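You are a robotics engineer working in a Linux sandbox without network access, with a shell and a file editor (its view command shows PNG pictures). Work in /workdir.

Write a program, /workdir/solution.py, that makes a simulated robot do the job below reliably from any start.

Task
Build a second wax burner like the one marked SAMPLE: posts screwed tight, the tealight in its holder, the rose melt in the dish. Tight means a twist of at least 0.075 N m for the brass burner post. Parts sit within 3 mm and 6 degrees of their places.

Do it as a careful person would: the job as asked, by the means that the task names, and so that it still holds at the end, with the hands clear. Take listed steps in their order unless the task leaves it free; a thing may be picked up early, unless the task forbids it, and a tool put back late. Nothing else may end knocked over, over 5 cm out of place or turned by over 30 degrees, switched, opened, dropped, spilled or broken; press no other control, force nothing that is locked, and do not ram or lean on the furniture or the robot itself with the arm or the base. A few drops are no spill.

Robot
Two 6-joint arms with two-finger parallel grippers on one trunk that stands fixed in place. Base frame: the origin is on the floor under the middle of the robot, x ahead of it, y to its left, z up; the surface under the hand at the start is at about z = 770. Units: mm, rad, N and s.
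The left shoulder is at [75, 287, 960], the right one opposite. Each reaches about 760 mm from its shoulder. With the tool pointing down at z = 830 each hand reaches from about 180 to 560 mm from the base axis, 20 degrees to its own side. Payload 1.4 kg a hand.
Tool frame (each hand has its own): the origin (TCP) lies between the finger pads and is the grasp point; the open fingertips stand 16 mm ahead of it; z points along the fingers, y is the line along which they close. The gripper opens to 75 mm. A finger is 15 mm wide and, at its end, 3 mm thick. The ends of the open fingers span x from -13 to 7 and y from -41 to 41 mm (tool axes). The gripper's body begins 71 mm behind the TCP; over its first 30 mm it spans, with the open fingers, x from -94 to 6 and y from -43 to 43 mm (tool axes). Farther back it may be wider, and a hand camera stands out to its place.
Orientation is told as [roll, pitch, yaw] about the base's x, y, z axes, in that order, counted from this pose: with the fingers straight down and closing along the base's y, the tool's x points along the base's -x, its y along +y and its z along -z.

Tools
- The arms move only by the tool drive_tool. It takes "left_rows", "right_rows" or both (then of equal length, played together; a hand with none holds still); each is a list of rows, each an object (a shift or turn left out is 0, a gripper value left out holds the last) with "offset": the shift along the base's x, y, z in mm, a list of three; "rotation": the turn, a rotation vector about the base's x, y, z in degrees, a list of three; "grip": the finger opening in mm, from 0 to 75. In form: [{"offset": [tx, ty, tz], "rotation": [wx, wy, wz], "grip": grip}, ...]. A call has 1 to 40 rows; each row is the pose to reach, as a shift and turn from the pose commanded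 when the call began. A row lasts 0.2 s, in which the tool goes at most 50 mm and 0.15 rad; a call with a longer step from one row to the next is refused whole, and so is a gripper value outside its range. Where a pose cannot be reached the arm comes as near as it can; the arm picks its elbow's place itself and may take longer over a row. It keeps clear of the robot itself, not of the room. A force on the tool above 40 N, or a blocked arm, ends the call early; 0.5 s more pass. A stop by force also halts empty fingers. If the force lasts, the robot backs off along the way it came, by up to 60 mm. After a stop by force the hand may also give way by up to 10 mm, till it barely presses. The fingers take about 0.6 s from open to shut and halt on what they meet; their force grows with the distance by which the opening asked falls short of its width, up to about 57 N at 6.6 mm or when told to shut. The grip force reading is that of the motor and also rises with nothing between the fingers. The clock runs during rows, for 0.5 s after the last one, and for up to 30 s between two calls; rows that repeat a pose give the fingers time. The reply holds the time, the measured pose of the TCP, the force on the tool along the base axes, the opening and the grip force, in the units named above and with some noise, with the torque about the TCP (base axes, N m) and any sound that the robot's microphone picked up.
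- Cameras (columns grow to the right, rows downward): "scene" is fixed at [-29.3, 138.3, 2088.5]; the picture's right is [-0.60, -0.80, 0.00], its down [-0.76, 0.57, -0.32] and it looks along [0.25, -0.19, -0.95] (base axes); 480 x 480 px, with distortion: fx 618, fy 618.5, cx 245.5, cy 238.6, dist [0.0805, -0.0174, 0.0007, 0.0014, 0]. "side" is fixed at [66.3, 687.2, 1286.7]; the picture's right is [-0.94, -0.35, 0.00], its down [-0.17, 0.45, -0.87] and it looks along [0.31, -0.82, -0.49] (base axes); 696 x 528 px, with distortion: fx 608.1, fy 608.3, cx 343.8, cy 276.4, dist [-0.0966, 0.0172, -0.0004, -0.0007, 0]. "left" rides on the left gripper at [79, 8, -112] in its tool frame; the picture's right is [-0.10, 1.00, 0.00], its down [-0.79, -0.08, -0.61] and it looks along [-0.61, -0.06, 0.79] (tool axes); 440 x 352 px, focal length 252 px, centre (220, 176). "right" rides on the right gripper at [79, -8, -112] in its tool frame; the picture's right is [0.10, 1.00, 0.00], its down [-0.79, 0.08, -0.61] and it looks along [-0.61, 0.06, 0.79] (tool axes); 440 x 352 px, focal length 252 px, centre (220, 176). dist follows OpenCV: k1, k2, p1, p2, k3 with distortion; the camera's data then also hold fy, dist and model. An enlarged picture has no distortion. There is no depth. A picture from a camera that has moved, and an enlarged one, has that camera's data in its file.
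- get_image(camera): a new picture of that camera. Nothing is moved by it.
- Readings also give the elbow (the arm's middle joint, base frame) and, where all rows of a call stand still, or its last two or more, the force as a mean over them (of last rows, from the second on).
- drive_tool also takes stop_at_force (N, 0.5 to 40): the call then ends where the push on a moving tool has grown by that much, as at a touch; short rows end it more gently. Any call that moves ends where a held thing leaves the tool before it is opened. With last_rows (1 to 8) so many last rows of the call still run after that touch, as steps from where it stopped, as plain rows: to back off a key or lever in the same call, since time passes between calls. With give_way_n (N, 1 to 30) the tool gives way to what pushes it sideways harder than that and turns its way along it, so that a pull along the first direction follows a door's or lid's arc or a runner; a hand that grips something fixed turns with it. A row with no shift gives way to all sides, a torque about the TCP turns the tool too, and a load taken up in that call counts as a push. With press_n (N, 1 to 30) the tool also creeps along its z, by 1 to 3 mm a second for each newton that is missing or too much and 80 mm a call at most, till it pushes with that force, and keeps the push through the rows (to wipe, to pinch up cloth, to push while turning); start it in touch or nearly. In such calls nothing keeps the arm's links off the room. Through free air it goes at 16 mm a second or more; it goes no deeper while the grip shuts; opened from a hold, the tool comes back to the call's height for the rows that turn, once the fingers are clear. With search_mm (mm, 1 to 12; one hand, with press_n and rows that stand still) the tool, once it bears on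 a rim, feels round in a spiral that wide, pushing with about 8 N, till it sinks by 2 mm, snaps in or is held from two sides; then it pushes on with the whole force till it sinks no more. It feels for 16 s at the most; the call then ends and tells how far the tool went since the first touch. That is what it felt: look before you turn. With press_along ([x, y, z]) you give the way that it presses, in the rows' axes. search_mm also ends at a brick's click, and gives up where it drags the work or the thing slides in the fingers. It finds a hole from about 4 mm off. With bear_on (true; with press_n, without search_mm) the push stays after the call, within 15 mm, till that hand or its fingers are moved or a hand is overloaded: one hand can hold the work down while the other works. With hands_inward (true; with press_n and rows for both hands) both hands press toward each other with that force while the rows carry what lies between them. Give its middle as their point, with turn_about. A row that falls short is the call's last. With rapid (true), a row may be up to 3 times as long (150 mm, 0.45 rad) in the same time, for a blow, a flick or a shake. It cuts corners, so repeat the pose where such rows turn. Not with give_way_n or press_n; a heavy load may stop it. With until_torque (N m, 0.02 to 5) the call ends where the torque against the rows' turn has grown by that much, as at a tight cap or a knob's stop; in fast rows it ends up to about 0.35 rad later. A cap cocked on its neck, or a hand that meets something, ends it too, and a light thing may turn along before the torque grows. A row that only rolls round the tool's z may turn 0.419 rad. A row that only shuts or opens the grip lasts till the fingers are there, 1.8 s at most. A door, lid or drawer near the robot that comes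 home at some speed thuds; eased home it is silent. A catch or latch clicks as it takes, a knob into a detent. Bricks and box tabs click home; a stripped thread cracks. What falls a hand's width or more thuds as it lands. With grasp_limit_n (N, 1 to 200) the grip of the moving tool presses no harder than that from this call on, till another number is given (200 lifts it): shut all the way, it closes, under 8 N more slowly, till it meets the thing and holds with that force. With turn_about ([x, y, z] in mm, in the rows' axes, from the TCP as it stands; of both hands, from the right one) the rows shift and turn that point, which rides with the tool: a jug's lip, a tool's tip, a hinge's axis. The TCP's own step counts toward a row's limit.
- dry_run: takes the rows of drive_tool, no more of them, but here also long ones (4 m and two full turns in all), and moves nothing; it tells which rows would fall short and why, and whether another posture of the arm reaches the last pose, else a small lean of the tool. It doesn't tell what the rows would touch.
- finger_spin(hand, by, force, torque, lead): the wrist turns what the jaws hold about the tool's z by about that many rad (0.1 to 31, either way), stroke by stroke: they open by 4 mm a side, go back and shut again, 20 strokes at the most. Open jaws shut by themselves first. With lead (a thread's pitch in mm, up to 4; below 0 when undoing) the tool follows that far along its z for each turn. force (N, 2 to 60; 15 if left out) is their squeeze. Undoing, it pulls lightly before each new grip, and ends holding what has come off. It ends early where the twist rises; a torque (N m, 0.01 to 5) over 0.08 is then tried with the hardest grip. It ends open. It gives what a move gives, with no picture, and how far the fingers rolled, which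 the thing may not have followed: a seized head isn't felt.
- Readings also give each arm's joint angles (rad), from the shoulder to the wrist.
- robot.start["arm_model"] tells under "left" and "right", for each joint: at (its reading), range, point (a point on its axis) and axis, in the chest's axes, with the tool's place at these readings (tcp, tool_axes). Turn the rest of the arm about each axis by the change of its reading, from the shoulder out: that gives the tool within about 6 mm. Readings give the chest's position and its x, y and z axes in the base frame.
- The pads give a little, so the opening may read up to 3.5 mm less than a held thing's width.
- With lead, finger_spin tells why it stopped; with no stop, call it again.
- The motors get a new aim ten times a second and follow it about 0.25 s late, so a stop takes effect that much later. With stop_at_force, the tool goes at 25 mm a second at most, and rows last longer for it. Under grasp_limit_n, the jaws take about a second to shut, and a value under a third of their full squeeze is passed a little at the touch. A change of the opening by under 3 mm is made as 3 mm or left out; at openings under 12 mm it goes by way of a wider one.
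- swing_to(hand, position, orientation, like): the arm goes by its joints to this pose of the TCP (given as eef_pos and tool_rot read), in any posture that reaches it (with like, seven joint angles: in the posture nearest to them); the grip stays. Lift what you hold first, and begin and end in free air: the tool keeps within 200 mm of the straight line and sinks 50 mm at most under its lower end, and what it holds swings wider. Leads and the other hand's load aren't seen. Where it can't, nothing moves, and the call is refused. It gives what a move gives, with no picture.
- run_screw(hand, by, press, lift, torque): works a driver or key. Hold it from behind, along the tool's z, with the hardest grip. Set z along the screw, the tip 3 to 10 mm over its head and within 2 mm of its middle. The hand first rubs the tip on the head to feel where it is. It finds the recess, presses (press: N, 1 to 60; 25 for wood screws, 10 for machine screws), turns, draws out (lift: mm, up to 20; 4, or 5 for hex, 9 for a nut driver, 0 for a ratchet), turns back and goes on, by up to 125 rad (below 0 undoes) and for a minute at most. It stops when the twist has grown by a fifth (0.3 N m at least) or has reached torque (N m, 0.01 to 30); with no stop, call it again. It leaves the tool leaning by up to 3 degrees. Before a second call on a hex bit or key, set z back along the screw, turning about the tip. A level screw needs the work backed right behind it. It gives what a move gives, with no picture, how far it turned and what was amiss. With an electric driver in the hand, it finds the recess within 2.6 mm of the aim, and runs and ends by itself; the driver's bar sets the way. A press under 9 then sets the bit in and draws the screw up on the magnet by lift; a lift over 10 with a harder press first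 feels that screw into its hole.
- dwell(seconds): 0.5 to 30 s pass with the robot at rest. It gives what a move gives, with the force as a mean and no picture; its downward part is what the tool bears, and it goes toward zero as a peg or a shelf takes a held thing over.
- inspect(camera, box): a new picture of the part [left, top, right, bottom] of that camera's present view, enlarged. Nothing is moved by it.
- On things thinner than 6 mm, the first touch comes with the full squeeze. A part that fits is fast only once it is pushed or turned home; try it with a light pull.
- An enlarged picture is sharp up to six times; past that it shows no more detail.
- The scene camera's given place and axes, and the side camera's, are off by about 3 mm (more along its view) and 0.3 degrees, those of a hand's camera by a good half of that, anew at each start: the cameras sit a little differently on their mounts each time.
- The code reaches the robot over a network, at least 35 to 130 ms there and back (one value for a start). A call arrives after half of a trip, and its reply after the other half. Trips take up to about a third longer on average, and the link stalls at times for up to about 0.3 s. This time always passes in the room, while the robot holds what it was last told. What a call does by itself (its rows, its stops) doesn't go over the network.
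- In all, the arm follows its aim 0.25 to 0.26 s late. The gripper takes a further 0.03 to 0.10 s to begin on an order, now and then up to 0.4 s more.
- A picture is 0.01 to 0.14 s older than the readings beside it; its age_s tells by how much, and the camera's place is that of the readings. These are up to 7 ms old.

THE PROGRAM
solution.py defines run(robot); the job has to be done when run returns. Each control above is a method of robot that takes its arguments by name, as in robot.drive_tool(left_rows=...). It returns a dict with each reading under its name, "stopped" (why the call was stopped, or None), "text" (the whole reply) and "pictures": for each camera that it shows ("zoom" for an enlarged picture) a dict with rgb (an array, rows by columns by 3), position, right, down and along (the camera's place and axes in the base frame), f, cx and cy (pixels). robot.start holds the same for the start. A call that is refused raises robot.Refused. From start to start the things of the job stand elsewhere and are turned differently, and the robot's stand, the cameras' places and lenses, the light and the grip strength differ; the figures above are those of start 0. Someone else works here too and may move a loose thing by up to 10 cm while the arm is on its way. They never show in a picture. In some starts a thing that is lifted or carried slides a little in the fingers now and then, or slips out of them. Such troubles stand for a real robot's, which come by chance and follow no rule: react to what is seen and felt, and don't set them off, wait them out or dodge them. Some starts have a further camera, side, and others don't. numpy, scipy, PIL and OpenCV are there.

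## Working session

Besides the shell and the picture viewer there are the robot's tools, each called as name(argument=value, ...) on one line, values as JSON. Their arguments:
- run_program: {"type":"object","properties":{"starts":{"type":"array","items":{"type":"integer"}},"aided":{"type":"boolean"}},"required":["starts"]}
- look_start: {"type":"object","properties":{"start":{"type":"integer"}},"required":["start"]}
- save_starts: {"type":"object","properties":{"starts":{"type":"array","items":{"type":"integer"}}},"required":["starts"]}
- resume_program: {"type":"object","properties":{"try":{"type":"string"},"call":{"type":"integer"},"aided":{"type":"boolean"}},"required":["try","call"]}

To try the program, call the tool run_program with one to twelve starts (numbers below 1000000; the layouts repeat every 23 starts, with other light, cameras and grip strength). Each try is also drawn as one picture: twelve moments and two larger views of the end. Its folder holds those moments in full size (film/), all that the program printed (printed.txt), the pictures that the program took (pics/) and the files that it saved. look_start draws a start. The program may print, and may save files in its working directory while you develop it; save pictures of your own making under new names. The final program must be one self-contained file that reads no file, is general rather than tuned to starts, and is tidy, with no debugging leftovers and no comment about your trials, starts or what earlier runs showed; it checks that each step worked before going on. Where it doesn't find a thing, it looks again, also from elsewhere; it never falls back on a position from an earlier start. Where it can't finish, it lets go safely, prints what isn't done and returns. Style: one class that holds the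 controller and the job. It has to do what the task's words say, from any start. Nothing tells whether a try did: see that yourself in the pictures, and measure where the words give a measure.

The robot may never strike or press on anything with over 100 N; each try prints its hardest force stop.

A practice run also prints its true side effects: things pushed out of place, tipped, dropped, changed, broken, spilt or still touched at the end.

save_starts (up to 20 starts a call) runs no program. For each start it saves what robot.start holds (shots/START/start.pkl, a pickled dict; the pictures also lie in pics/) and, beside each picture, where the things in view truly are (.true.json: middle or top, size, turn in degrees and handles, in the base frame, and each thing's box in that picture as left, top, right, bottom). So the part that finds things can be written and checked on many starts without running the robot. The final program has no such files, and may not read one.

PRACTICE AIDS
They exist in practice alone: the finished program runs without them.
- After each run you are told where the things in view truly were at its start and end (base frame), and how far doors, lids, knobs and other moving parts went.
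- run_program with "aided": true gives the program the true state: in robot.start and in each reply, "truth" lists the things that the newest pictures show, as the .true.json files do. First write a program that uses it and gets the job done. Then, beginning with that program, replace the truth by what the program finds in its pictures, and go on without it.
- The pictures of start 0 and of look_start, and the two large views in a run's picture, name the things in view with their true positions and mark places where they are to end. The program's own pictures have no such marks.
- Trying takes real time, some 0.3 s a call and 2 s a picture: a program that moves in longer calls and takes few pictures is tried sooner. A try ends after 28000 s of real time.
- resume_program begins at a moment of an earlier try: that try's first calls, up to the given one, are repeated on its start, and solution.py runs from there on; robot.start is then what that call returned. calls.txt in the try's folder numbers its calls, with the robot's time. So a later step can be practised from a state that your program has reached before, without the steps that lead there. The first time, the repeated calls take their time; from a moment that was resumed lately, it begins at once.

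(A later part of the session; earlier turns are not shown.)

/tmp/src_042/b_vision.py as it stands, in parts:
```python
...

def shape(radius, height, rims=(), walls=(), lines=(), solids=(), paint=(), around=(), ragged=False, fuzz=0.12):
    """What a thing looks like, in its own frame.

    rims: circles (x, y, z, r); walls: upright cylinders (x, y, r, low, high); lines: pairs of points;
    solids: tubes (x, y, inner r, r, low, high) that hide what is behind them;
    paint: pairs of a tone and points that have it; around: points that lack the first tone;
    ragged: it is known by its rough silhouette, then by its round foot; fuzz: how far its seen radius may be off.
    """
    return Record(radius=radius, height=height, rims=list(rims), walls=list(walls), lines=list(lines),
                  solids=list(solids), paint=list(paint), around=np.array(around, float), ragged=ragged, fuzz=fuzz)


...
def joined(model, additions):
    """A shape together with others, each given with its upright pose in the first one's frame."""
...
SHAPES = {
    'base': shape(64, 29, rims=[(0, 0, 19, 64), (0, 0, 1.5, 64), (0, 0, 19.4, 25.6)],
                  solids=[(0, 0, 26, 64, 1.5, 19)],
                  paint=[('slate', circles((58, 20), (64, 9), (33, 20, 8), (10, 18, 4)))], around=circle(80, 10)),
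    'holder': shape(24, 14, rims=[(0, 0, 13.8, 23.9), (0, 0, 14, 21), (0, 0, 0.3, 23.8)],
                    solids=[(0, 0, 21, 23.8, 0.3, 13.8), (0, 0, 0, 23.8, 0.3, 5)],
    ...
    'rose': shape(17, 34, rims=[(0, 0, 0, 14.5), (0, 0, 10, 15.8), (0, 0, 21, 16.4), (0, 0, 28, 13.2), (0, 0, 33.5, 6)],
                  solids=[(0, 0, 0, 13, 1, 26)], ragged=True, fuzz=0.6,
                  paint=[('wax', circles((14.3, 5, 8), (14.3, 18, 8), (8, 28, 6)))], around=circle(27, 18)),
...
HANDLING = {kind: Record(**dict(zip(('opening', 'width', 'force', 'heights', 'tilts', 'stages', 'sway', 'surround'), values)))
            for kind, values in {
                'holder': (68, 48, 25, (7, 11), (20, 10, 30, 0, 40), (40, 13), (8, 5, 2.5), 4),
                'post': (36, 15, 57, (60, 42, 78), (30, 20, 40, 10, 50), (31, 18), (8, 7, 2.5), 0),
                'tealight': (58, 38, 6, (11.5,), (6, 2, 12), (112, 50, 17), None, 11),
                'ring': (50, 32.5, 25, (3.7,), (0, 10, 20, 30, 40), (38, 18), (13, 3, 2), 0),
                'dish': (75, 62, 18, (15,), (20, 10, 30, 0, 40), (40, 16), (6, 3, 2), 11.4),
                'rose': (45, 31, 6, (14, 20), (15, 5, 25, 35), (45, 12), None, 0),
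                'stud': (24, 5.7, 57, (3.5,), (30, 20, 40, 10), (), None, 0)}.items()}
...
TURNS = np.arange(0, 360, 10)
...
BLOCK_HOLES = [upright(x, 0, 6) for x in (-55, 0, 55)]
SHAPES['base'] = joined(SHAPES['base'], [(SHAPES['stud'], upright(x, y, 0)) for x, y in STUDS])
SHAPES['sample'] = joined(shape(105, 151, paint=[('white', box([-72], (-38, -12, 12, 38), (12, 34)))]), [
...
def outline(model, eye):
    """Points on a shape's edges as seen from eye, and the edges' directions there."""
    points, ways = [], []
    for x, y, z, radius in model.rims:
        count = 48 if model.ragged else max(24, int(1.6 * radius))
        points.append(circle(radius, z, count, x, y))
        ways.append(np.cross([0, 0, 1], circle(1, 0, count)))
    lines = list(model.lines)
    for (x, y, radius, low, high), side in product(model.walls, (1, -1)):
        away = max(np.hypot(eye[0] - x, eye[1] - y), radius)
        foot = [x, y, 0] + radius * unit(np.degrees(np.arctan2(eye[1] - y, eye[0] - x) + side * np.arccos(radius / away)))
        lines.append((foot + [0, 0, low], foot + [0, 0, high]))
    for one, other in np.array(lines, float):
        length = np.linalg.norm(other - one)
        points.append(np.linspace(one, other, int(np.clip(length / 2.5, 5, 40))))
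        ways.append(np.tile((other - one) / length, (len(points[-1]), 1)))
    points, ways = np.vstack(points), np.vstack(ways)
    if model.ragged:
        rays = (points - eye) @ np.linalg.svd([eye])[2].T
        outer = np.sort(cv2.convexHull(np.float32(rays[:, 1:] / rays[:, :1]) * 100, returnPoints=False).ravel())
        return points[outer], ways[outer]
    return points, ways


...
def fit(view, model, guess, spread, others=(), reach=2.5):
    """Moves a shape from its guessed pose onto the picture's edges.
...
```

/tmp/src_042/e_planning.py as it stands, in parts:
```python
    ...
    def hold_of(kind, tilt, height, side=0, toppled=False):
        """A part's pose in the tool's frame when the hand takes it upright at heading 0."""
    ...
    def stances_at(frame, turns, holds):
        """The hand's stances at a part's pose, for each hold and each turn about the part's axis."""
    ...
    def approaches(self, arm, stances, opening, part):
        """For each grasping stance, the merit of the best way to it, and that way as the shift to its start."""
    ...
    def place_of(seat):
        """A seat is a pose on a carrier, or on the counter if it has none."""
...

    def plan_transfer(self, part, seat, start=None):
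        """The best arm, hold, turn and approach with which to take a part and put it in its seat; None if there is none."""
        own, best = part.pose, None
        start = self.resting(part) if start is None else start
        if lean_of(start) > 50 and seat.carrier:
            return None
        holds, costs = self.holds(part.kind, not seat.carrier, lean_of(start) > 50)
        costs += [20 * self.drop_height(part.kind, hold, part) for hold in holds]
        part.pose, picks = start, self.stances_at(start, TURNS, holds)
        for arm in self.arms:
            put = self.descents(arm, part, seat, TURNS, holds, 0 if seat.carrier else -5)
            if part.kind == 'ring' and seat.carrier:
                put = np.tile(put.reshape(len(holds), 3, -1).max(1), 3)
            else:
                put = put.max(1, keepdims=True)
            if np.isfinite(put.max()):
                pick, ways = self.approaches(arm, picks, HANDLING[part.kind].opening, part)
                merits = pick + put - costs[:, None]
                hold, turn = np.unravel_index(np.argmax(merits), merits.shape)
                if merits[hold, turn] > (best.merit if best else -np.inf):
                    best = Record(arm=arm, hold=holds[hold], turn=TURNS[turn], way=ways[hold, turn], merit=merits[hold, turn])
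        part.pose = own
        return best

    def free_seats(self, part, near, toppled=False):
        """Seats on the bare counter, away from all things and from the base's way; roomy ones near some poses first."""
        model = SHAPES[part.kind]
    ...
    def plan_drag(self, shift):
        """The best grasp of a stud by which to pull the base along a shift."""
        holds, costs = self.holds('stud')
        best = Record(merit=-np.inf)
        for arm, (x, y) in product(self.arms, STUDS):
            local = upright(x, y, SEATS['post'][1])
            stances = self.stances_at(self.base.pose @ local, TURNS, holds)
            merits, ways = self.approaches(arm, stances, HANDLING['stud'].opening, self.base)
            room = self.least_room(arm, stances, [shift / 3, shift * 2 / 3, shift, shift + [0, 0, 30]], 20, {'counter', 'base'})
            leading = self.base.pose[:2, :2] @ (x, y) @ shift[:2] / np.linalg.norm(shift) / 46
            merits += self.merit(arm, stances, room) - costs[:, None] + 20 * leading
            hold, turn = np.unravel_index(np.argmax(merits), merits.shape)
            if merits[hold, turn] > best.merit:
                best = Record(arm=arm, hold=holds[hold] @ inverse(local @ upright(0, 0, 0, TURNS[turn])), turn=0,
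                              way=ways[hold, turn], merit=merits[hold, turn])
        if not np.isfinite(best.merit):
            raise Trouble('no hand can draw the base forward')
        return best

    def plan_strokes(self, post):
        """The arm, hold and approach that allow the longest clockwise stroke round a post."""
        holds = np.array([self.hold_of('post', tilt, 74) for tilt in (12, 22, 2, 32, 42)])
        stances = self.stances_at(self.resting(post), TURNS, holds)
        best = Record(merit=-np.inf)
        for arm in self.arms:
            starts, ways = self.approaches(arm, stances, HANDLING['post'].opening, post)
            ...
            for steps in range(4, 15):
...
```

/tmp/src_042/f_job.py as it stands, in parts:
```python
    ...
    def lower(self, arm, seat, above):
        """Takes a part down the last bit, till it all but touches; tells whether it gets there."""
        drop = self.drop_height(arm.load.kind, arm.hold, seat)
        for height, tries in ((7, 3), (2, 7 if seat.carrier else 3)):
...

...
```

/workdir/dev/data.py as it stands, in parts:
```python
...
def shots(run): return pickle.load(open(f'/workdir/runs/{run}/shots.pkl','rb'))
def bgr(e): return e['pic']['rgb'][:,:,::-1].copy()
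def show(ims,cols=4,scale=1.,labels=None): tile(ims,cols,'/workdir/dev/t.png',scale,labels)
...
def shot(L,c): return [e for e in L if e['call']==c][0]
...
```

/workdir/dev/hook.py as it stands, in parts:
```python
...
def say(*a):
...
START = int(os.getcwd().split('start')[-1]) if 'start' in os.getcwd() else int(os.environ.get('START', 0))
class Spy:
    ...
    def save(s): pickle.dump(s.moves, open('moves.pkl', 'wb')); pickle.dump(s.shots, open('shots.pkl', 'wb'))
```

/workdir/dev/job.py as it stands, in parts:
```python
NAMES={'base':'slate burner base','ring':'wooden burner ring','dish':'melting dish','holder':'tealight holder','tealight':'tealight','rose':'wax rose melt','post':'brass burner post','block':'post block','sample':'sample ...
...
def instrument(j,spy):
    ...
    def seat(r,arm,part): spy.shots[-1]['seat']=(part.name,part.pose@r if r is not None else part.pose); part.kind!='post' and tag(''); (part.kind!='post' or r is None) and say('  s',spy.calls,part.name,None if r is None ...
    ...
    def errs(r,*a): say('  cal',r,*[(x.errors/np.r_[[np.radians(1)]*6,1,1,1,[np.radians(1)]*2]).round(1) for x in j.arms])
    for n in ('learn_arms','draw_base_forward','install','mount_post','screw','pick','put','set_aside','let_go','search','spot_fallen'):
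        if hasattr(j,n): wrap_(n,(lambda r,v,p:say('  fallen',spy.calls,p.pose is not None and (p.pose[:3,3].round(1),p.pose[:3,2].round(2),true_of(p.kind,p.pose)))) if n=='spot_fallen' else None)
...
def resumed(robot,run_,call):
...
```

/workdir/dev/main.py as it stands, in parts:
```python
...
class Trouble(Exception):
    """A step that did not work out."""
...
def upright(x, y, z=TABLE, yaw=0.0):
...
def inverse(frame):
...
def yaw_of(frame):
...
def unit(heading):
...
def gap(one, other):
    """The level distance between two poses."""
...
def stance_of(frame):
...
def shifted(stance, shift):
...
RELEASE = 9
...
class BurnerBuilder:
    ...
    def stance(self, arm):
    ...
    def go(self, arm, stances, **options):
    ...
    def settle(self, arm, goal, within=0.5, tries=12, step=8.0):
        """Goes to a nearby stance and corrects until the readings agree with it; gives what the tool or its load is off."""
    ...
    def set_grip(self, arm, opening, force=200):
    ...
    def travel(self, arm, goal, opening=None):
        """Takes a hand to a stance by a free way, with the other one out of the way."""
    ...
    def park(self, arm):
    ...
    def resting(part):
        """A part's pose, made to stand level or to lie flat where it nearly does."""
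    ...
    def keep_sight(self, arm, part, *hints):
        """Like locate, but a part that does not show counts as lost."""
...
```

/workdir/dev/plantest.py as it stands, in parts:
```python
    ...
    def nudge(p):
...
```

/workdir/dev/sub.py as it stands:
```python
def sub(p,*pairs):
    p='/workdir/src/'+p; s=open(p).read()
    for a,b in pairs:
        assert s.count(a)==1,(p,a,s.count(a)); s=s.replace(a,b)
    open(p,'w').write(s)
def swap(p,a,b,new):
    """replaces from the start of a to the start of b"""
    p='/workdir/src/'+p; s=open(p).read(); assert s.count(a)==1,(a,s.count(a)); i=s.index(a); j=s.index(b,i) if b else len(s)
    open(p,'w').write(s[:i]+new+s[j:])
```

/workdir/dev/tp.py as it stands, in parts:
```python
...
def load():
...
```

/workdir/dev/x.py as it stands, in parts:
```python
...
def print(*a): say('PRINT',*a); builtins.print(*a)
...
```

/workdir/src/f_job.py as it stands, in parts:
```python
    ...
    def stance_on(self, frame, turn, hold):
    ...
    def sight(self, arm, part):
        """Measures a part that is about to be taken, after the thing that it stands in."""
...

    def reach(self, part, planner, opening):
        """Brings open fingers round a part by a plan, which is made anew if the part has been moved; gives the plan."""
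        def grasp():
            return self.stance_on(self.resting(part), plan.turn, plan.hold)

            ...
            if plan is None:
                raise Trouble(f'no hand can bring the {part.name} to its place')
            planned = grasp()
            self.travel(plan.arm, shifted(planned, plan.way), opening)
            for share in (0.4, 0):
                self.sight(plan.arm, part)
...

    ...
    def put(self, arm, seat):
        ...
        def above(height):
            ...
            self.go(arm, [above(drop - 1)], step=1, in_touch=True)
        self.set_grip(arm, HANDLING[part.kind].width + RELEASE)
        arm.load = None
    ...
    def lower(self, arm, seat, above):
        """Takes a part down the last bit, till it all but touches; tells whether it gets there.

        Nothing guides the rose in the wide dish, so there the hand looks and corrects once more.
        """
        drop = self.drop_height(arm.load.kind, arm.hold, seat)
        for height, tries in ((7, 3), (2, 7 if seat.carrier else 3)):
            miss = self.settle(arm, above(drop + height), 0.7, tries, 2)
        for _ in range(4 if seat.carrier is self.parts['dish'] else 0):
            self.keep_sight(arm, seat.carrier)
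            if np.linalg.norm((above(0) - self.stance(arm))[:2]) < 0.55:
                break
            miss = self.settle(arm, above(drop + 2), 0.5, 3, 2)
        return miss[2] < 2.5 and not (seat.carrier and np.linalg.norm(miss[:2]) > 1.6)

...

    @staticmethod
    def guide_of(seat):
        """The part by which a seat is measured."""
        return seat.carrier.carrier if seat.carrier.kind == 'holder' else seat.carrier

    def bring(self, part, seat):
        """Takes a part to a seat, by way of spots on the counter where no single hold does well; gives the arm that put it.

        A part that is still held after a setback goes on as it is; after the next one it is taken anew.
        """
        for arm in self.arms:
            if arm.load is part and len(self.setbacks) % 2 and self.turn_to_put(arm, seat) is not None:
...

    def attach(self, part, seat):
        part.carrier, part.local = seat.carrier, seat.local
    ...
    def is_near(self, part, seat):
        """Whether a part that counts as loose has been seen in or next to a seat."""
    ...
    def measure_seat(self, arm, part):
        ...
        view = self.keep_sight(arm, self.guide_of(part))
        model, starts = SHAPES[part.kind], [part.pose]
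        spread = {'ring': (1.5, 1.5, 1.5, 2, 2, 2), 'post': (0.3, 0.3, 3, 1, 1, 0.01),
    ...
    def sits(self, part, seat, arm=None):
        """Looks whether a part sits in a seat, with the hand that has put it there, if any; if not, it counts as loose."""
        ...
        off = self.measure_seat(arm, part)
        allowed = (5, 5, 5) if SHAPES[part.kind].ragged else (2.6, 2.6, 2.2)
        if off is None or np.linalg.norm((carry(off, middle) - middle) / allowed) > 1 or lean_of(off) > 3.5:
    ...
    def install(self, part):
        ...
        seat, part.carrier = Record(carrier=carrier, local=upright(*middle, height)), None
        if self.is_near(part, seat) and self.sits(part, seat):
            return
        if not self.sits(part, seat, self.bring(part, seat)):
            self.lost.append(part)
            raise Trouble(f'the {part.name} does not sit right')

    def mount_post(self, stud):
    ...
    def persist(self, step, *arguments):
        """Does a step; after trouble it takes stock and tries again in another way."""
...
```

```bash
cd /workdir/dev; cat > /tmp/e.py <<'E'
from sub import *
sub('b_vision.py',
("around=(), ragged=False, fuzz=0.12):","around=(), ragged=False, foot=None, fuzz=0.12):"),
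("""    ragged: it is known by its rough silhouette, then by its round foot; fuzz: how far its seen radius may be off.""",
"""    ragged: it is known by its rough silhouette; foot: the name of a shape that then places it more exactly;
    fuzz: how far its seen radius may be off."""),
("ragged=ragged, fuzz=fuzz)","ragged=ragged, foot=foot, fuzz=fuzz)"),
("ragged=True, fuzz=0.6,","ragged=True, foot='rose foot', fuzz=0.6,"),
("""SHAPES['base'] = joined(""","""SHAPES['rose head'] = shape(**{**vars(SHAPES['rose']), 'foot': None,
                               'rims': [(0, 0, 10, 15), (0, 0, 21, 16.4), (0, 0, 28.5, 13.6), (0, 0, 33.5, 6.5)]})
SHAPES['base'] = joined("""),
("""    if model.ragged:
        foot = fit(view, SHAPES['rose foot'], frame""","""    if model.foot:
        foot = fit(view, SHAPES[model.foot], frame"""))
sub('f_job.py',('''        """Takes a part down the last bit, till it all but touches; tells whether it gets there.

        Nothing guides the rose in the wide dish, so there the hand looks and corrects once more.
        """
''','''        """Takes a part down the last bit, till it all but touches; tells whether it gets there."""
'''),
("""        for _ in range(4 if seat.carrier is self.parts['dish'] else 0):
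            self.keep_sight(arm, seat.carrier)
            if np.linalg.norm((above(0) - self.stance(arm))[:2]) < 0.55:
                break
            miss = self.settle(arm, above(drop + 2), 0.5, 3, 2)
""",""),
("model, starts = SHAPES[part.kind], [part.pose]","model, starts = SHAPES['rose head' if part.kind == 'rose' else part.kind], [part.pose]"),
("""    def attach(self, part, seat):""",'''    def nudge(self, part, seat):
        """Slides a part to the middle of a wide seat by closing the fingers on it there; gives the arm."""
        off, opening = (part.pose - self.place_of(seat))[:3, 3], HANDLING[part.kind].width + 11
        self.attach(part, seat)
        plan = self.reach(part, lambda: self.plan_nudge(part, off, opening), opening)
        self.sight(plan.arm, part)
        self.settle(plan.arm, self.stance_on(self.resting(part), plan.turn, plan.hold), 0.6, 4, 2)
        self.set_grip(plan.arm, 0, HANDLING[part.kind].force)
        self.set_grip(plan.arm, opening)
        self.go(plan.arm, [shifted(self.stance(plan.arm), plan.way)], step=8)
        return plan.arm

    def attach(self, part, seat):'''),
("""        if self.is_near(part, seat) and self.sits(part, seat):
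            return
        if not self.sits(part, seat, self.bring(part, seat)):
            self.lost.append(part)
            raise Trouble(f'the {part.name} does not sit right')
""","""        arm = None if self.is_near(part, seat) and self.sits(part, seat) else self.bring(part, seat)
        for allowed in (1.3, 1.3, 1.8, 2.5):
            if arm and not self.sits(part, seat, arm):
                self.lost.append(part)
                raise Trouble(f'the {part.name} does not sit right')
            if part.kind != 'rose' or gap(part.pose, self.place_of(seat)) < allowed:
                return
            arm = self.nudge(part, seat)
        raise Trouble(f'the {part.name} does not stay in the middle')
"""))
sub('e_planning.py',
("""    def plan_transfer(self, part, seat, start=None):""",'''    @staticmethod
    def best_grasp(arm, holds, merits, ways, **details):
        """The plan for the best of an arm's grasps, given the merit and the approach for each hold and turn."""
        hold, turn = np.unravel_index(np.argmax(merits), merits.shape)
        return Record(arm=arm, hold=holds[hold], turn=TURNS[turn], way=ways[hold, turn], merit=merits[hold, turn], **details)

    @staticmethod
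    def best_plan(plans):
        return max((plan for plan in plans if np.isfinite(plan.merit)), key=lambda plan: plan.merit, default=None)

    def plan_transfer(self, part, seat, start=None):'''),
("own, best = part.pose, None","own, plans = part.pose, []"),
("""                merits = pick + put - costs[:, None]
                hold, turn = np.unravel_index(np.argmax(merits), merits.shape)
                if merits[hold, turn] > (best.merit if best else -np.inf):
                    best = Record(arm=arm, hold=holds[hold], turn=TURNS[turn], way=ways[hold, turn], merit=merits[hold, turn])
        part.pose = own
        return best
""",'''                plans.append(self.best_grasp(arm, holds, pick + put - costs[:, None], ways))
        part.pose = own
        return self.best_plan(plans)

    def plan_nudge(self, part, along, opening):
        """The best grasp from above round a part in its seat, with the fingers closing along a direction."""
        holds, costs = self.holds(part.kind)
        stances, plans = self.stances_at(self.resting(part), TURNS, holds), []
        across = np.abs(unit(stances[..., 3]) @ along) / np.linalg.norm(along)
        for arm in self.arms:
            merits, ways = self.approaches(arm, stances, opening, part)
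            merits = np.where(ways[..., 2] > 30, merits - 4 * costs[:, None] - 30 * across, -np.inf)
            plans.append(self.best_grasp(arm, holds, merits, ways))
        return self.best_plan(plans)
'''),
("""        holds, costs = self.holds('stud')
        best = Record(merit=-np.inf)
""","""        (holds, costs), plans = self.holds('stud'), []
"""),
("""            hold, turn = np.unravel_index(np.argmax(merits), merits.shape)
            if merits[hold, turn] > best.merit:
                best = Record(arm=arm, hold=holds[hold] @ inverse(local @ upright(0, 0, 0, TURNS[turn])), turn=0,
                              way=ways[hold, turn], merit=merits[hold, turn])
        if not np.isfinite(best.merit):
            raise Trouble('no hand can draw the base forward')
        return best
""","""            plan = self.best_grasp(arm, holds, merits, ways)
            plan.hold, plan.turn = plan.hold @ inverse(local @ upright(0, 0, 0, plan.turn)), 0
            plans.append(plan)
        return self.best_plan(plans)
"""),
("""        stances = self.stances_at(self.resting(post), TURNS, holds)
        best = Record(merit=-np.inf)
""","""        stances, plans = self.stances_at(self.resting(post), TURNS, holds), []
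"""),
("""                hold, turn = np.unravel_index(np.argmax(merits), merits.shape)
                if merits[hold, turn] > best.merit:
                    best = Record(arm=arm, hold=holds[hold], turn=TURNS[turn], way=ways[hold, turn], stroke=10 * steps,
                                  merit=merits[hold, turn])
        if not np.isfinite(best.merit):
            raise Trouble(f'no hand can turn {post.name}')
        return best""","""                plans.append(self.best_grasp(arm, holds, merits, ways, stroke=10 * steps))
        return self.best_plan(plans)"""))
sub('f_job.py',("raise Trouble(f'no hand can bring the {part.name} to its place')","raise Trouble(f'no hand can take hold of the {part.name} as needed')"))
E
PYTHONPATH=. python3 /tmp/e.py; sed -i "s/'pick','put','set_aside'/'pick','put','nudge','set_aside'/" job.py
cat > rose_body.py <<'E'
CALLS={1016:928,1029:831,1002:1003}
def run(robot):
    j,spy=resumed(robot,'042_start%d'%START,CALLS[START])
    r=j.parts['rose']; rng=np.random.default_rng(START)
    T=lambda k:np.array([t['centre'] for t in spy.truth if t['name']==NAMES[k]][0])
    try:
        for i in range(6):
            j.persist(j.install,r)
            say('RESULT rose-dish',T('rose')-T('dish'),'rose-ring',T('rose')-T('ring'))
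            if i<5:
                a=rng.uniform(0,360); seat=Record(carrier=r.carrier,local=upright(*(2.2*unit(a))[:2],4.)); say('spoil')
                j.nudge(r,seat)
        for a in j.arms: j.park(a)
    except Exception: say(traceback.format_exc())
    spy.save()
E
./mkx rose; python3 plantest.py 0 13
```

```text
2157 solution.py
 0 drag[355 -80]:r/52 ho:r20/32 po:l50/27 (l140) po:r50/25 (l140) po:r50/25 (r140) te:r2/21 ri:r10/30 di:l20/30 ro:l15/32 12s
13 ~ri:r30/27 ~di:r20/32 ~te:r40/30 drag[ 485 -220]:r/45 ~ho:l53/27 ho:r30/31 po:r50/26 (r140) po:l50/27 (r140) po:l50/27 (r140) ~te:r53/28 te:r2/20 ri:r30/29 di:r20/30 ~ro:l35/30 ro:r35/30 15s
```

resume_program(try="042_start1029", call=831, aided=true)

```text
start 1029: the program ran to its end; ended at 2063 s after 195 calls; force stops 0; side effects: burner dish is still touched; picture: runs/046_start1029/film.png
truly, at the start (base frame, mm): slate burner base middle [568.0, 46.0, 784.0], turned 105.0 degrees; tealight holder middle [399.0, 20.0, 777.0], turned -114.0 degrees; tealight middle [378.0, -220.0, 778.0], turned 25.0 degrees; wooden burner ring middle [506.0, -175.0, 776.0], turned 119.0 degrees; melting dish middle [373.0, 150.0, 782.0], turned 155.0 degrees; wax rose melt middle [591.0, 345.0, 787.0], turned 9.0 degrees; brass burner post middle [448.0, 353.0, 824.0], turned -92.0 degrees; brass burner post middle [446.0, 298.0, 824.0], turned -92.0 degrees; brass burner post middle [444.0, 243.0, 824.0], turned -92.0 degrees; post block middle [446.0, 298.0, 781.0], turned -92.0 degrees
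truly, at the end (base frame, mm): slate burner base middle [368.0, -58.0, 784.0], turned 89.0 degrees; tealight holder middle [368.0, -58.0, 793.0], turned -149.0 degrees; tealight middle [367.0, -58.0, 799.0], turned 73.0 degrees; wooden burner ring middle [368.0, -58.0, 881.0], turned 89.0 degrees; melting dish middle [369.0, -58.0, 887.0], turned 122.0 degrees; wax rose melt middle [370.0, -58.0, 896.0], turned -50.0 degrees; brass burner post middle [391.0, -19.0, 838.0], turned 168.0 degrees; brass burner post middle [322.0, -57.0, 838.0], turned -103.0 degrees; brass burner post middle [390.0, -98.0, 838.0], turned -65.0 degrees; post block middle [437.0, 295.0, 781.0], turned -94.0 degrees; sample wax burner middle [682.0, -130.0, 846.0], turned -90.0 degrees; top hutch drawer middle [477.0, -200.0, 604.0], slid to 0.0 (shut 0.0, open 368.0); small candle box middle [668.0, 140.0, 1147.0], turned -92.0 degrees; small candle box middle [668.0, 330.0, 1147.0], turned -85.0 degrees; small candle box middle [678.0, 420.0, 1147.0], turned -90.0 degrees; six-petal silicone mould middle [678.0, -300.0, 1119.0], turned 90.0 degrees
truly, parts that move: top hutch drawer slides from 0 (shut) to 368 (open) mm: 0 at the start, 0 to 0 on the way, 0 at the end
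```

```bash
cd /workdir; for r in runs/046*; do echo $r; grep -E 'RESULT|!!!|lower|Trace|  s |plan|nudge|spoil|STOP' $r/log.txt | cut -c1-150; done
```

```text
runs/046_start1029
  plan left [585. 344. 800.   0.  35.  -0.] [-35.   0.  38.] 29 
  lower 36 True [ 0.4 -0.4  2.3] drop 0.0 [-0.3, 0.3, 0.6]
  s 44 rose (array([2.8, 1.1, 0.1]), '0.2') [-0.4  1.6  0.4]
44 1845s nudge rose seat:dish
  plan right [366. -60. 909.  49.  15.   0.] [ 0.  0. 48.] 15 
  s 64 rose (array([-0.8, -0.1,  0. ]), '0.1') [-2.   1.1  0.4]
RESULT rose-dish [0. 0. 9.] rose-ring [ 1. -1. 15.]
spoil
64 1873s nudge rose seat:dish
  plan left [364. -60. 909. -11.  15.   0.] [ 0.  0. 48.] 14 
  s 84 rose (array([ 1.1, -1.6, -0. ]), '0.1') [-1.4  1.   0.6]
84 1906s nudge rose seat:dish
  plan left [365. -58. 908. -31.  15.   0.] [ 0.  0. 48.] 13 
  s 105 rose (array([0.4, 0.3, 0. ]), '0.1') [-0.8  0.6  0.6]
RESULT rose-dish [ 0. -1.  9.] rose-ring [ 1. -2. 15.]
spoil
105 1936s nudge rose seat:dish
  plan left [367. -58. 908. -52.  15.  -0.] [ 0.  0. 48.] 14 
  s 124 rose (array([ 0.8, -0.8, -0. ]), '0.1') [-1.8  0.9  0.3]
RESULT rose-dish [ 0. -1.  9.] rose-ring [ 1. -3. 15.]
spoil
124 1962s nudge rose seat:dish
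  plan right [368. -63. 910.  78.  15.   0.] [ 0.  0. 48.] 14 
  s 141 rose (array([ 1. , -0.2,  0. ]), '0.0') [-1.1  1.3  0.5]
RESULT rose-dish [ 0. -1.  9.] rose-ring [ 1. -3. 15.]
spoil
141 1982s nudge rose seat:dish
  plan left [369. -58. 909. -61.  15.  -0.] [ 0.  0. 48.] 14 
  s 161 rose (array([1.1, 3.1, 0. ]), '0.3') [-2.4  0.6  0.4]
161 2015s nudge rose seat:dish
  plan left [368. -57. 908. -81.  15.   0.] [ 0.  0. 48.] 15 
  s 178 rose (array([0.4, 1.2, 0. ]), '0.1') [-0.5  1.   0.6]
RESULT rose-dish [1. 0. 9.] rose-ring [ 2.  0. 15.]
spoil
178 2040s nudge rose seat:dish
193 !!! settle Trouble('the right hand is held up by something')
Traceback (most recent call last):
  File "solution.py", line 1818, in nudge
    plan = self.reach(part, lambda: self.plan_nudge(part, off, opening), opening)
```

```bash
cd /workdir/dev; cat > /tmp/e.py <<'E'
from sub import *
sub('f_job.py',("""    def reach(self, part, planner, opening):
        \"\"\"Brings open fingers round a part by a plan, which is made anew if the part has been moved; gives the plan.\"\"\"
""","""    def reach(self, part, planner, opening, shares=(0.4, 0)):
        \"\"\"Brings open fingers round a part by a plan, which is made anew if the part has been moved; gives the plan.

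        The hand looks before each leg of the approach; shares: how much of the approach is left after each.
        \"\"\"
"""),("for share in (0.4, 0):","for share in shares:"),
("HANDLING[part.kind].width + 11","HANDLING[part.kind].width + RELEASE"),
("""lambda: self.plan_nudge(part, off, opening), opening)
        self.sight(plan.arm, part)
        self.settle(plan.arm, self.stance_on(self.resting(part), plan.turn, plan.hold), 0.6, 4, 2)
""","""lambda: self.plan_nudge(part, off, opening), opening, (0.45, 0.22, 0.1, 0))
"""))
E
PYTHONPATH=. python3 /tmp/e.py; sed -i 's/2.2\*unit/2.0*unit/; s/range(6)/range(5)/; s/i<5/i<4/' rose_body.py; ./mkx rose
```

```text
2158 solution.py
```

resume_program(try="042_start1029", call=831, aided=true)

```text
start 1029: the program ran to its end; ended at 2076 s after 211 calls; force stops 0; side effects: burner dish is still touched; picture: runs/047_start1029/film.png
truly, at the start (base frame, mm): slate burner base middle [568.0, 46.0, 784.0], turned 105.0 degrees; tealight holder middle [399.0, 20.0, 777.0], turned -114.0 degrees; tealight middle [378.0, -220.0, 778.0], turned 25.0 degrees; wooden burner ring middle [506.0, -175.0, 776.0], turned 119.0 degrees; melting dish middle [373.0, 150.0, 782.0], turned 155.0 degrees; wax rose melt middle [591.0, 345.0, 787.0], turned 9.0 degrees; brass burner post middle [448.0, 353.0, 824.0], turned -92.0 degrees; brass burner post middle [446.0, 298.0, 824.0], turned -92.0 degrees; brass burner post middle [444.0, 243.0, 824.0], turned -92.0 degrees; post block middle [446.0, 298.0, 781.0], turned -92.0 degrees
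truly, at the end (base frame, mm): slate burner base middle [368.0, -58.0, 784.0], turned 89.0 degrees; tealight holder middle [368.0, -58.0, 793.0], turned -149.0 degrees; tealight middle [367.0, -58.0, 799.0], turned 73.0 degrees; wooden burner ring middle [367.0, -58.0, 881.0], turned 89.0 degrees; melting dish middle [368.0, -59.0, 887.0], turned 123.0 degrees; wax rose melt middle [369.0, -60.0, 896.0], turned -46.0 degrees; brass burner post middle [391.0, -19.0, 838.0], turned 168.0 degrees; brass burner post middle [322.0, -57.0, 838.0], turned -103.0 degrees; brass burner post middle [390.0, -98.0, 838.0], turned -65.0 degrees; measuring jug middle [465.0, -482.0, 830.0], turned 70.0 degrees; sample wax burner middle [682.0, -130.0, 846.0], turned -90.0 degrees; top hutch drawer middle [477.0, -200.0, 604.0], slid to 0.0 (shut 0.0, open 368.0); post block middle [437.0, 295.0, 781.0], turned -94.0 degrees; small candle box middle [668.0, 140.0, 1147.0], turned -92.0 degrees; nine-petal silicone mould middle [678.0, -410.0, 1119.0], turned 120.0 degrees; six-petal silicone mould middle [678.0, -300.0, 1119.0], turned 90.0 degrees
truly, parts that move: top hutch drawer slides from 0 (shut) to 368 (open) mm: 0 at the start, 0 to 0 on the way, 0 at the end
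```

```bash
cd /workdir; for r in runs/047*; do echo $r; grep -E 'RESULT|!!!|lower|Trace|  s |plan|nudge|spoil|STOP' $r/log.txt | cut -c1-150; done
```

```text
runs/047_start1029
  plan left [585. 345. 797.  -0.  35.  -0.] [-35.   0.  38.] 29 
  lower 41 True [ 0.4 -0.7  2.6] drop 0.0 [0.6, -1.0, 1.5]
  s 49 rose (array([4.1, 0.6, 0.1]), '0.3') [-0.9  0.9  0.5]
49 1851s nudge rose seat:dish
  plan right [366. -60. 909.  39.  15.   0.] [ 0.  0. 48.] 15 
  s 71 rose (array([-0.1,  0.1,  0. ]), '0.0') [-1.7  0.7  0.6]
RESULT rose-dish [0. 0. 9.] rose-ring [ 1. -1. 15.]
spoil
71 1880s nudge rose seat:dish
  plan left [364. -59. 907. -32.  15.   0.] [ 0.  0. 48.] 15 
  s 94 rose (array([ 0.9, -1.5, -0. ]), '0.1') [-1.5  1.1  0.5]
94 1916s nudge rose seat:dish
  plan left [365. -58. 908. -31.  15.   0.] [ 0.  0. 48.] 15 
  s 116 rose (array([ 0.7, -0.4,  0. ]), '0.0') [-0.8  1.2  0.4]
RESULT rose-dish [ 0. -1.  9.] rose-ring [ 1. -2. 15.]
spoil
116 1946s nudge rose seat:dish
  plan left [365. -59. 908. -51.  15.  -0.] [ 0.  0. 48.] 15 
  s 139 rose (array([ 0.4, -1.4, -0. ]), '0.1') [-1.5  1.1  0.5]
139 1977s nudge rose seat:dish
  plan left [367. -56. 909. -41.  15.   0.] [ 0.  0. 48.] 14 
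  s 157 rose (array([0.5, 1. , 0. ]), '0.1') [-0.6  0.9  0.4]
RESULT rose-dish [1. 0. 9.] rose-ring [ 2. -1. 15.]
spoil
157 2002s nudge rose seat:dish
  plan right [368. -61. 908.   9.  15.   0.] [ 0.  0. 48.] 14 
  s 185 rose (array([1. , 0.4, 0. ]), '0.1') [-1.5  0.5  0.4]
RESULT rose-dish [ 1. -1.  9.] rose-ring [ 2. -2. 15.]
spoil
185 2041s nudge rose seat:dish
209 !!! settle Trouble('the left hand is held up by something')
Traceback (most recent call last):
  File "solution.py", line 1821, in nudge
    plan = self.reach(part, lambda: self.plan_nudge(part, off, opening), opening, (0.45, 0.22, 0.1, 0))
```

```bash
cd /workdir/dev; awk '/185 2041s/{p=1} p' ../runs/047_start1029/log.txt | head -14 | cut -c1-150; python3 - <<'E'
from data import *
L=shots('047_start1029'); print([(e['call'],e['tag']) for e in L[-8:]])
M_=pickle.load(open('/workdir/runs/047_start1029/moves.pkl','rb'))
for c,k,r in M_[-14:]: print(c,r['left_eef_pos'],r['left_force'],r['left_opening'],np.round(k['left_rows'][-1]['offset'],1) if 'left_rows' in k and 'offset' in k['left_rows'][-1] else '')
show([bgr(e) for e in L[-4:]]+[bgr(shot(L,c)) for c in [e['call'] for e in L if 49<e['call']<72][-4:]],4,.75,[str(e['call']) for e in L[-4:]]+list('abcd'))
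E
```

```text
185 2041s nudge rose seat:dish
  . 189 l dish Mz 0.01 0.89 0.89 1.00 [-0.9 -0.   0.7] -61.4
  ~ 193 z930 [ 0.  -0.3  1.8] [-1.9, 1.6, -0.6]
  . 194 l dish Mz -0.03 0.91 0.91 0.88 [0.2 0.9 0.5] -61.4
  ~ 197 z919 [-0.3  0.8 -0.6] [-1.8, -0.1, -0.5]
  . 198 l dish Mz 0.03 0.88 0.88 0.80 [0.8 1.1 0.2] -61.4
  ~ 200 z913 [ 0.5 -0.6  0.3] [0.0, -0.2, 0.7]
  . 201 l dish Mz 0.05 0.91 0.91 0.75 [0.2 0.6 0.2] -61.4
209 !!! settle Trouble('the left hand is held up by something')
Traceback (most recent call last):
  File "solution.py", line 2155, in run
    j.nudge(r,seat)
    ~~~~~~~^^^^^^^^
  File "solution.py", line 2084, in g
[(170, 'dish'), (173, 'dish'), (184, 'dish'), (185, ''), (189, 'dish'), (194, 'dish'), (198, 'dish'), (201, 'dish')]
193 [369.5, -56.9, 935.2] [-1.9, 1.6, -0.6] 40.0 [-0.  -0.3  3.6]
195 [370.4, -56.9, 923.9] [0.0, -0.3, 0.2] 40.0 [  1.    1.  -13.1]
196 [369.9, -55.4, 920.1] [1.6, -1.7, 1.0] 40.0 [ 0.1  1.  -1.8]
197 [370.2, -55.1, 921.5] [-1.8, -0.1, -0.5] 40.0 [ 0.6 -0.5  2. ]
199 [371.4, -55.6, 918.4] [-2.0, 2.2, -1.5] 40.0 [ 0.8 -0.7 -5.5]
200 [371.5, -56.4, 916.3] [0.0, -0.2, 0.7] 40.0 [-0.4 -0.2 -2.4]
202 [371.7, -56.1, 914.8] [-6.2, 7.7, -2.0] 40.0 [-1.1  0.1 -5. ]
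203 [370.7, -57.1, 915.0] [-1.2, 2.4, 2.3] 40.0 [-1.3 -0.2 -3.5]
204 [370.7, -57.3, 914.5] [-5.6, 6.6, 1.5] 40.0 [-0.3  0.8 -3.7]
205 [371.1, -56.5, 914.7] [1.1, -1.9, 6.0] 40.0 [-0.3  1.  -3.2]
206 [371.2, -56.5, 914.4] [-1.9, 0.7, 5.0] 40.0 [-0.7  0.2 -3.4]
207 [371.1, -57.1, 914.1] [0.2, 0.4, 7.6] 40.0 [-0.8  0.2 -3.1]
208 [371.4, -56.5, 914.1] [0.1, 0.1, 7.7] 40.0 [-0.7  0.8 -2.8]
209 [371.2, -56.5, 913.8] [-2.3, 1.9, 6.9] 40.0 [-1.   0.2 -2.8]
```

View /workdir/dev/t.png

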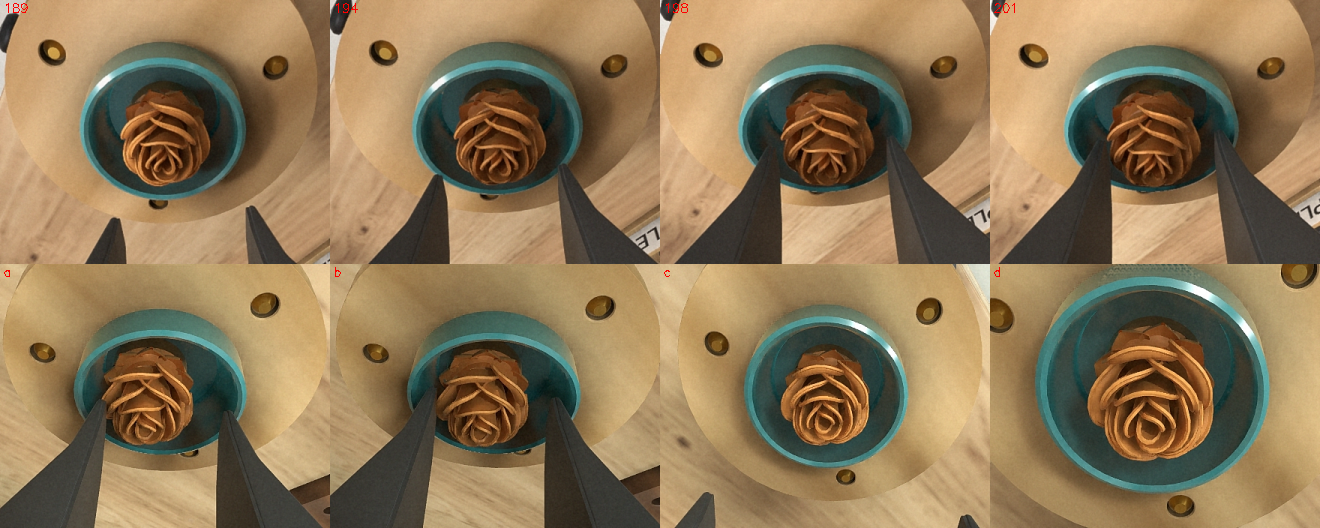

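```bash
cd /workdir/dev; cat > /tmp/e.py <<'E'
from sub import *
sub('f_job.py',("""    def reach(self, part, planner, opening, shares=(0.4, 0)):
        \"\"\"Brings open fingers round a part by a plan, which is made anew if the part has been moved; gives the plan.

        The hand looks before each leg of the approach; shares: how much of the approach is left after each.
        \"\"\"
""","""    def reach(self, part, planner, opening):
        \"\"\"Brings open fingers round a part by a plan, which is made anew if the part has been moved; gives the plan.\"\"\"
"""),("for share in shares:","for share in (0.4, 0):"),
("[:3, 3], HANDLING[part.kind].width + RELEASE","[:3, 3], HANDLING[part.kind].width + 26"),
("""lambda: self.plan_nudge(part, off, opening), opening, (0.45, 0.22, 0.1, 0))
""","""lambda: self.plan_nudge(part, off, opening), opening)
        self.sight(plan.arm, part)
        self.settle(plan.arm, self.stance_on(self.resting(part), plan.turn, plan.hold), 0.6, 4, 2)
"""))
sub('e_planning.py',("""        holds, costs = self.holds(part.kind)
        stances, plans = self.stances_at(self.resting(part), TURNS, holds), []
        across""","""        holds = np.array([self.hold_of(part.kind, tilt, 23.5) for tilt in HANDLING[part.kind].tilts])
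        stances, plans = self.stances_at(self.resting(part), TURNS, holds), []
        across"""),("merits - 4 * costs[:, None] - 30 * across","merits - np.arange(len(holds))[:, None] - 30 * across"))
sub('b_vision.py',("(14, 20), (15, 5, 25, 35)","(18, 14), (15, 5, 25, 35)"))
E
PYTHONPATH=. python3 /tmp/e.py; sed -i 's/2.0\*unit/4.0*unit/' rose_body.py; ./mkx rose
```

```text
2157 solution.py
```

resume_program(try="042_start1029", call=831, aided=true)

```text
start 1029: the program ran to its end; ended at 2199 s after 296 calls; force stops 0; side effects: none; picture: runs/048_start1029/film.png
truly, at the start (base frame, mm): slate burner base middle [568.0, 46.0, 784.0], turned 105.0 degrees; tealight holder middle [399.0, 20.0, 777.0], turned -114.0 degrees; tealight middle [378.0, -220.0, 778.0], turned 25.0 degrees; wooden burner ring middle [506.0, -175.0, 776.0], turned 119.0 degrees; melting dish middle [373.0, 150.0, 782.0], turned 155.0 degrees; wax rose melt middle [591.0, 345.0, 787.0], turned 9.0 degrees; brass burner post middle [448.0, 353.0, 824.0], turned -92.0 degrees; brass burner post middle [446.0, 298.0, 824.0], turned -92.0 degrees; brass burner post middle [444.0, 243.0, 824.0], turned -92.0 degrees; post block middle [446.0, 298.0, 781.0], turned -92.0 degrees
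truly, at the end (base frame, mm): slate burner base middle [368.0, -58.0, 784.0], turned 89.0 degrees; tealight holder middle [368.0, -58.0, 793.0], turned -149.0 degrees; tealight middle [367.0, -58.0, 799.0], turned 73.0 degrees; wooden burner ring middle [367.0, -58.0, 881.0], turned 89.0 degrees; melting dish middle [368.0, -59.0, 887.0], turned 124.0 degrees; wax rose melt middle [369.0, -60.0, 896.0], turned -37.0 degrees; brass burner post middle [391.0, -19.0, 838.0], turned 168.0 degrees; brass burner post middle [322.0, -57.0, 838.0], turned -103.0 degrees; brass burner post middle [390.0, -98.0, 838.0], turned -65.0 degrees; measuring jug middle [465.0, -482.0, 830.0], turned 70.0 degrees; post block middle [437.0, 295.0, 781.0], turned -94.0 degrees; nine-petal silicone mould middle [678.0, -410.0, 1119.0], turned 120.0 degrees; small candle box middle [668.0, 330.0, 1147.0], turned -85.0 degrees; small candle box middle [678.0, 420.0, 1147.0], turned -90.0 degrees; six-petal silicone mould middle [678.0, -300.0, 1119.0], turned 90.0 degrees
truly, parts that move: top hutch drawer slides from 0 (shut) to 368 (open) mm: 0 at the start, 0 to 0 on the way, 0 at the end
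```

```bash
cd /workdir; for r in runs/048*; do echo $r; grep -E 'RESULT|!!!|lower|Trace|  s |plan|nudge|spoil|STOP|clasp' $r/log.txt | cut -c1-150; done; python3 - <<'E'
import pickle
print([(c,r['left_opening'],r['right_opening']) for c,k,r in pickle.load(open('/workdir/runs/048_start1029/moves.pkl','rb')) if list(k.values())[0][0].get('grip')==0])
E
```

```text
runs/048_start1029
  plan left [584. 343. 801.   0.  35.  -0.] [-35.   0.  38.] 29 
  clasp 10 rose 30.0
  lower 35 True [ 0.2 -0.1  1.2] drop 0.0 [0.6, -0.1, -0.4]
  s 43 rose (array([1.1, 0.9, 0. ]), '0.1') [-0.6  0.7  0.4]
43 1841s nudge rose seat:dish
  plan right [365. -60. 917.  68.  15.   0.] [ 0.  0. 48.] 15 
  s 63 rose (array([-1.1, -1.6, -0. ]), '0.2') [-1.3  0.7  0.6]
63 1870s nudge rose seat:dish
  plan right [366. -61. 917.  89.  15.   0.] [ 0.  0. 48.] 12 
  s 81 rose (array([-0.4, -0.2,  0. ]), '0.1') [-2.   0.5  0.4]
RESULT rose-dish [0. 0. 9.] rose-ring [ 1. -1. 15.]
spoil
81 1893s nudge rose seat:dish
  plan left [364. -62. 918. -21.  15.  -0.] [ 0.  0. 48.] 14 
  s 102 rose (array([ 2.2, -1.6, -0. ]), '0.2') [-1.6 -0.2  0.5]
102 1929s nudge rose seat:dish
  plan right [367. -60. 917. -11.  15.  -0.] [ 0.  0. 48.] 13 
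  s 127 rose (array([-0.1,  0.1,  0. ]), '0.0') [-1.7  0.9  0.6]
RESULT rose-dish [0. 0. 9.] rose-ring [ 1. -1. 15.]
spoil
127 1962s nudge rose seat:dish
  plan left [364. -60. 917. -31.  15.  -0.] [ 0.  0. 48.] 14 
  s 148 rose (array([ 3.7, -1.9, -0. ]), '0.4') [-1.4  1.3  0.7]
148 1998s nudge rose seat:dish
  plan right [366. -60. 916.  -1.  15.  -0.] [ 0.  0. 48.] 13 
  s 165 rose (array([0.4, 0.3, 0. ]), '0.0') [-2.1  1.3  0.6]
RESULT rose-dish [ 1. -1.  9.] rose-ring [ 2. -2. 15.]
spoil
165 2020s nudge rose seat:dish
  plan right [369. -64. 919.  49.  15.  -0.] [ 0.  0. 48.] 13 
  s 185 rose (array([1.8, 2.4, 0. ]), '0.2') [-2.  -0.2  0.6]
185 2044s nudge rose seat:dish
  plan right [367. -61. 917.  79.  15.  -0.] [ 0.  0. 48.] 13 
  s 204 rose (array([-1.6,  0.6,  0. ]), '0.2') [-1.5  0.3  0.6]
204 2068s nudge rose seat:dish
  plan right [367. -61. 918.   9.  15.  -0.] [ 0.  0. 48.] 15 
  s 226 rose (array([-0.5,  2.6,  0. ]), '0.3') [-2.4  0.2  0.4]
226 2097s nudge rose seat:dish
  plan left [367. -58. 918. -52.  15.   0.] [ 0.  0. 48.] 15 
  s 250 rose (array([0.6, 1.1, 0. ]), '0.1') [-1.8  1.4  0.5]
RESULT rose-dish [ 2. -1.  9.] rose-ring [ 3. -2. 15.]
spoil
250 2131s nudge rose seat:dish
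  plan right [370. -60. 918.  99.  15.  -0.] [ 0.  0. 48.] 14 
  s 270 rose (array([-0.1,  2.5,  0. ]), '0.2') [-1.9  0.4  0.6]
270 2162s nudge rose seat:dish
  plan left [367. -58. 917. -61.  15.  -0.] [ 0.  0. 48.] 15 
  s 293 rose (array([1. , 0.6, 0. ]), '0.1') [-0.7  0.9  0.5]
RESULT rose-dish [ 1. -1.  9.] rose-ring [ 2. -2. 15.]
[(10, 30.0, 41.8), (57, 75.1, 28.9), (75, 75.1, 29.2), (96, 24.4, 75.1), (121, 57.4, 29.2), (142, 19.6, 75.1), (159, 57.4, 28.1), (179, 57.4, 20.0), (198, 57.4, 22.9), (220, 57.4, 17.0), (244, 22.2, 75.1), (264, 75.1, 22.2), (287, 21.1, 75.1)]
```

```bash
cd /workdir/dev; cat > /tmp/e.py <<'E'
from sub import *
sub('f_job.py',("""    def reach(self, part, planner, opening):
        \"\"\"Brings open fingers round a part by a plan, which is made anew if the part has been moved; gives the plan.\"\"\"
""","""    def reach(self, part, planner, opening, shares=(0.4, 0)):
        \"\"\"Brings open fingers round a part by a plan, which is made anew if the part has been moved; gives the plan.

        The hand looks before each leg of the approach; shares: how much of the approach is left after each.
        \"\"\"
"""),("for share in (0.4, 0):","for share in shares:"),
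("[:3, 3], HANDLING[part.kind].width + 26","[:3, 3], HANDLING[part.kind].width + RELEASE"),
("""lambda: self.plan_nudge(part, off, opening), opening)
        self.sight(plan.arm, part)
        self.settle(plan.arm, self.stance_on(self.resting(part), plan.turn, plan.hold), 0.6, 4, 2)
""","""lambda: self.plan_nudge(part, off, opening), opening, (0.45, 0.2, 0.08, 0))
"""),("allowed = (5, 5, 5) if","allowed = (7, 7, 5) if"))
sub('e_planning.py',("""        holds = np.array([self.hold_of(part.kind, tilt, 23.5) for tilt in HANDLING[part.kind].tilts])
        stances, plans = self.stances_at(self.resting(part), TURNS, holds), []
        across""","""        holds, costs = self.holds(part.kind)
        stances, plans = self.stances_at(self.resting(part), TURNS, holds), []
        across"""),("merits - np.arange(len(holds))[:, None] - 30 * across","merits - 4 * costs[:, None] - 30 * across"))
sub('b_vision.py',("(18, 14), (15, 5, 25, 35)","(16, 19), (15, 5, 25, 35)"))
E
PYTHONPATH=. python3 /tmp/e.py; cat > rose_body.py <<'E'
CALLS={1016:928,1029:831,1002:1003}
def run(robot):
    j,spy=resumed(robot,'042_start%d'%START,CALLS[START])
    r=j.parts['rose']; rng=np.random.default_rng(START+1)
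    T=lambda k:np.array([t['centre'] for t in spy.truth if t['name']==NAMES[k]][0])
    try:
        for i in range(6):
            j.persist(j.install,r)
            say('RESULT rose-dish',T('rose')-T('dish'),'rose-ring',T('rose')-T('ring'))
            if i<5:
                say('spoil'); arm=j.arms[i%2]; st=stance_of(j.resting(r)@upright(0,0,0,-arm.side*rng.uniform(0,70)-yaw_of(r.pose))@inverse(j.hold_of('rose',15,21)))
                j.travel(arm,shifted(st,(0,0,45)),38); j.keep_sight(arm,r.carrier); st=stance_of(j.resting(r)@upright(0,0,0,st[3]-yaw_of(r.pose))@inverse(j.hold_of('rose',15,21)))
                j.settle(arm,shifted(st,(0,0,10))); j.settle(arm,st); j.set_grip(arm,0,6); st=shifted(st,(0,0,3)); j.settle(arm,st,1)
                st=shifted(st,(4+.5*i)*unit(rng.uniform(0,360))); j.settle(arm,st,.7); j.set_grip(arm,42); j.go(arm,[shifted(st,(0,0,45))],step=8)
        for a in j.arms: j.park(a)
    except Exception: say(traceback.format_exc())
    spy.save()
E
./mkx rose
```

```text
2160 solution.py
```

resume_program(try="042_start1029", call=831, aided=true)

```text
start 1029: the program ran to its end; ended at 2104 s after 241 calls; force stops 0; side effects: burner melt is still touched; picture: runs/049_start1029/film.png
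truly, at the start (base frame, mm): slate burner base middle [568.0, 46.0, 784.0], turned 105.0 degrees; tealight holder middle [399.0, 20.0, 777.0], turned -114.0 degrees; tealight middle [378.0, -220.0, 778.0], turned 25.0 degrees; wooden burner ring middle [506.0, -175.0, 776.0], turned 119.0 degrees; melting dish middle [373.0, 150.0, 782.0], turned 155.0 degrees; wax rose melt middle [591.0, 345.0, 787.0], turned 9.0 degrees; brass burner post middle [448.0, 353.0, 824.0], turned -92.0 degrees; brass burner post middle [446.0, 298.0, 824.0], turned -92.0 degrees; brass burner post middle [444.0, 243.0, 824.0], turned -92.0 degrees; post block middle [446.0, 298.0, 781.0], turned -92.0 degrees
truly, at the end (base frame, mm): slate burner base middle [368.0, -58.0, 784.0], turned 89.0 degrees; tealight holder middle [368.0, -58.0, 793.0], turned -149.0 degrees; tealight middle [367.0, -58.0, 799.0], turned 73.0 degrees; wooden burner ring middle [367.0, -58.0, 881.0], turned 89.0 degrees; melting dish middle [368.0, -59.0, 887.0], turned 124.0 degrees; wax rose melt middle [372.0, -56.0, 896.0], turned -45.0 degrees; brass burner post middle [391.0, -19.0, 838.0], turned 168.0 degrees; brass burner post middle [322.0, -57.0, 838.0], turned -103.0 degrees; brass burner post middle [390.0, -98.0, 838.0], turned -65.0 degrees; post block middle [437.0, 295.0, 781.0], turned -94.0 degrees; sample wax burner middle [682.0, -130.0, 846.0], turned -90.0 degrees; top hutch drawer middle [477.0, -200.0, 604.0], slid to 0.0 (shut 0.0, open 368.0); small candle box middle [668.0, 140.0, 1147.0], turned -92.0 degrees; small candle box middle [668.0, 330.0, 1147.0], turned -85.0 degrees; six-petal silicone mould middle [678.0, -300.0, 1119.0], turned 90.0 degrees; small candle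 box middle [678.0, 420.0, 1147.0], turned -90.0 degrees
truly, parts that move: top hutch drawer slides from 0 (shut) to 368 (open) mm: 0 at the start, 0 to 0 on the way, 0 at the end
```

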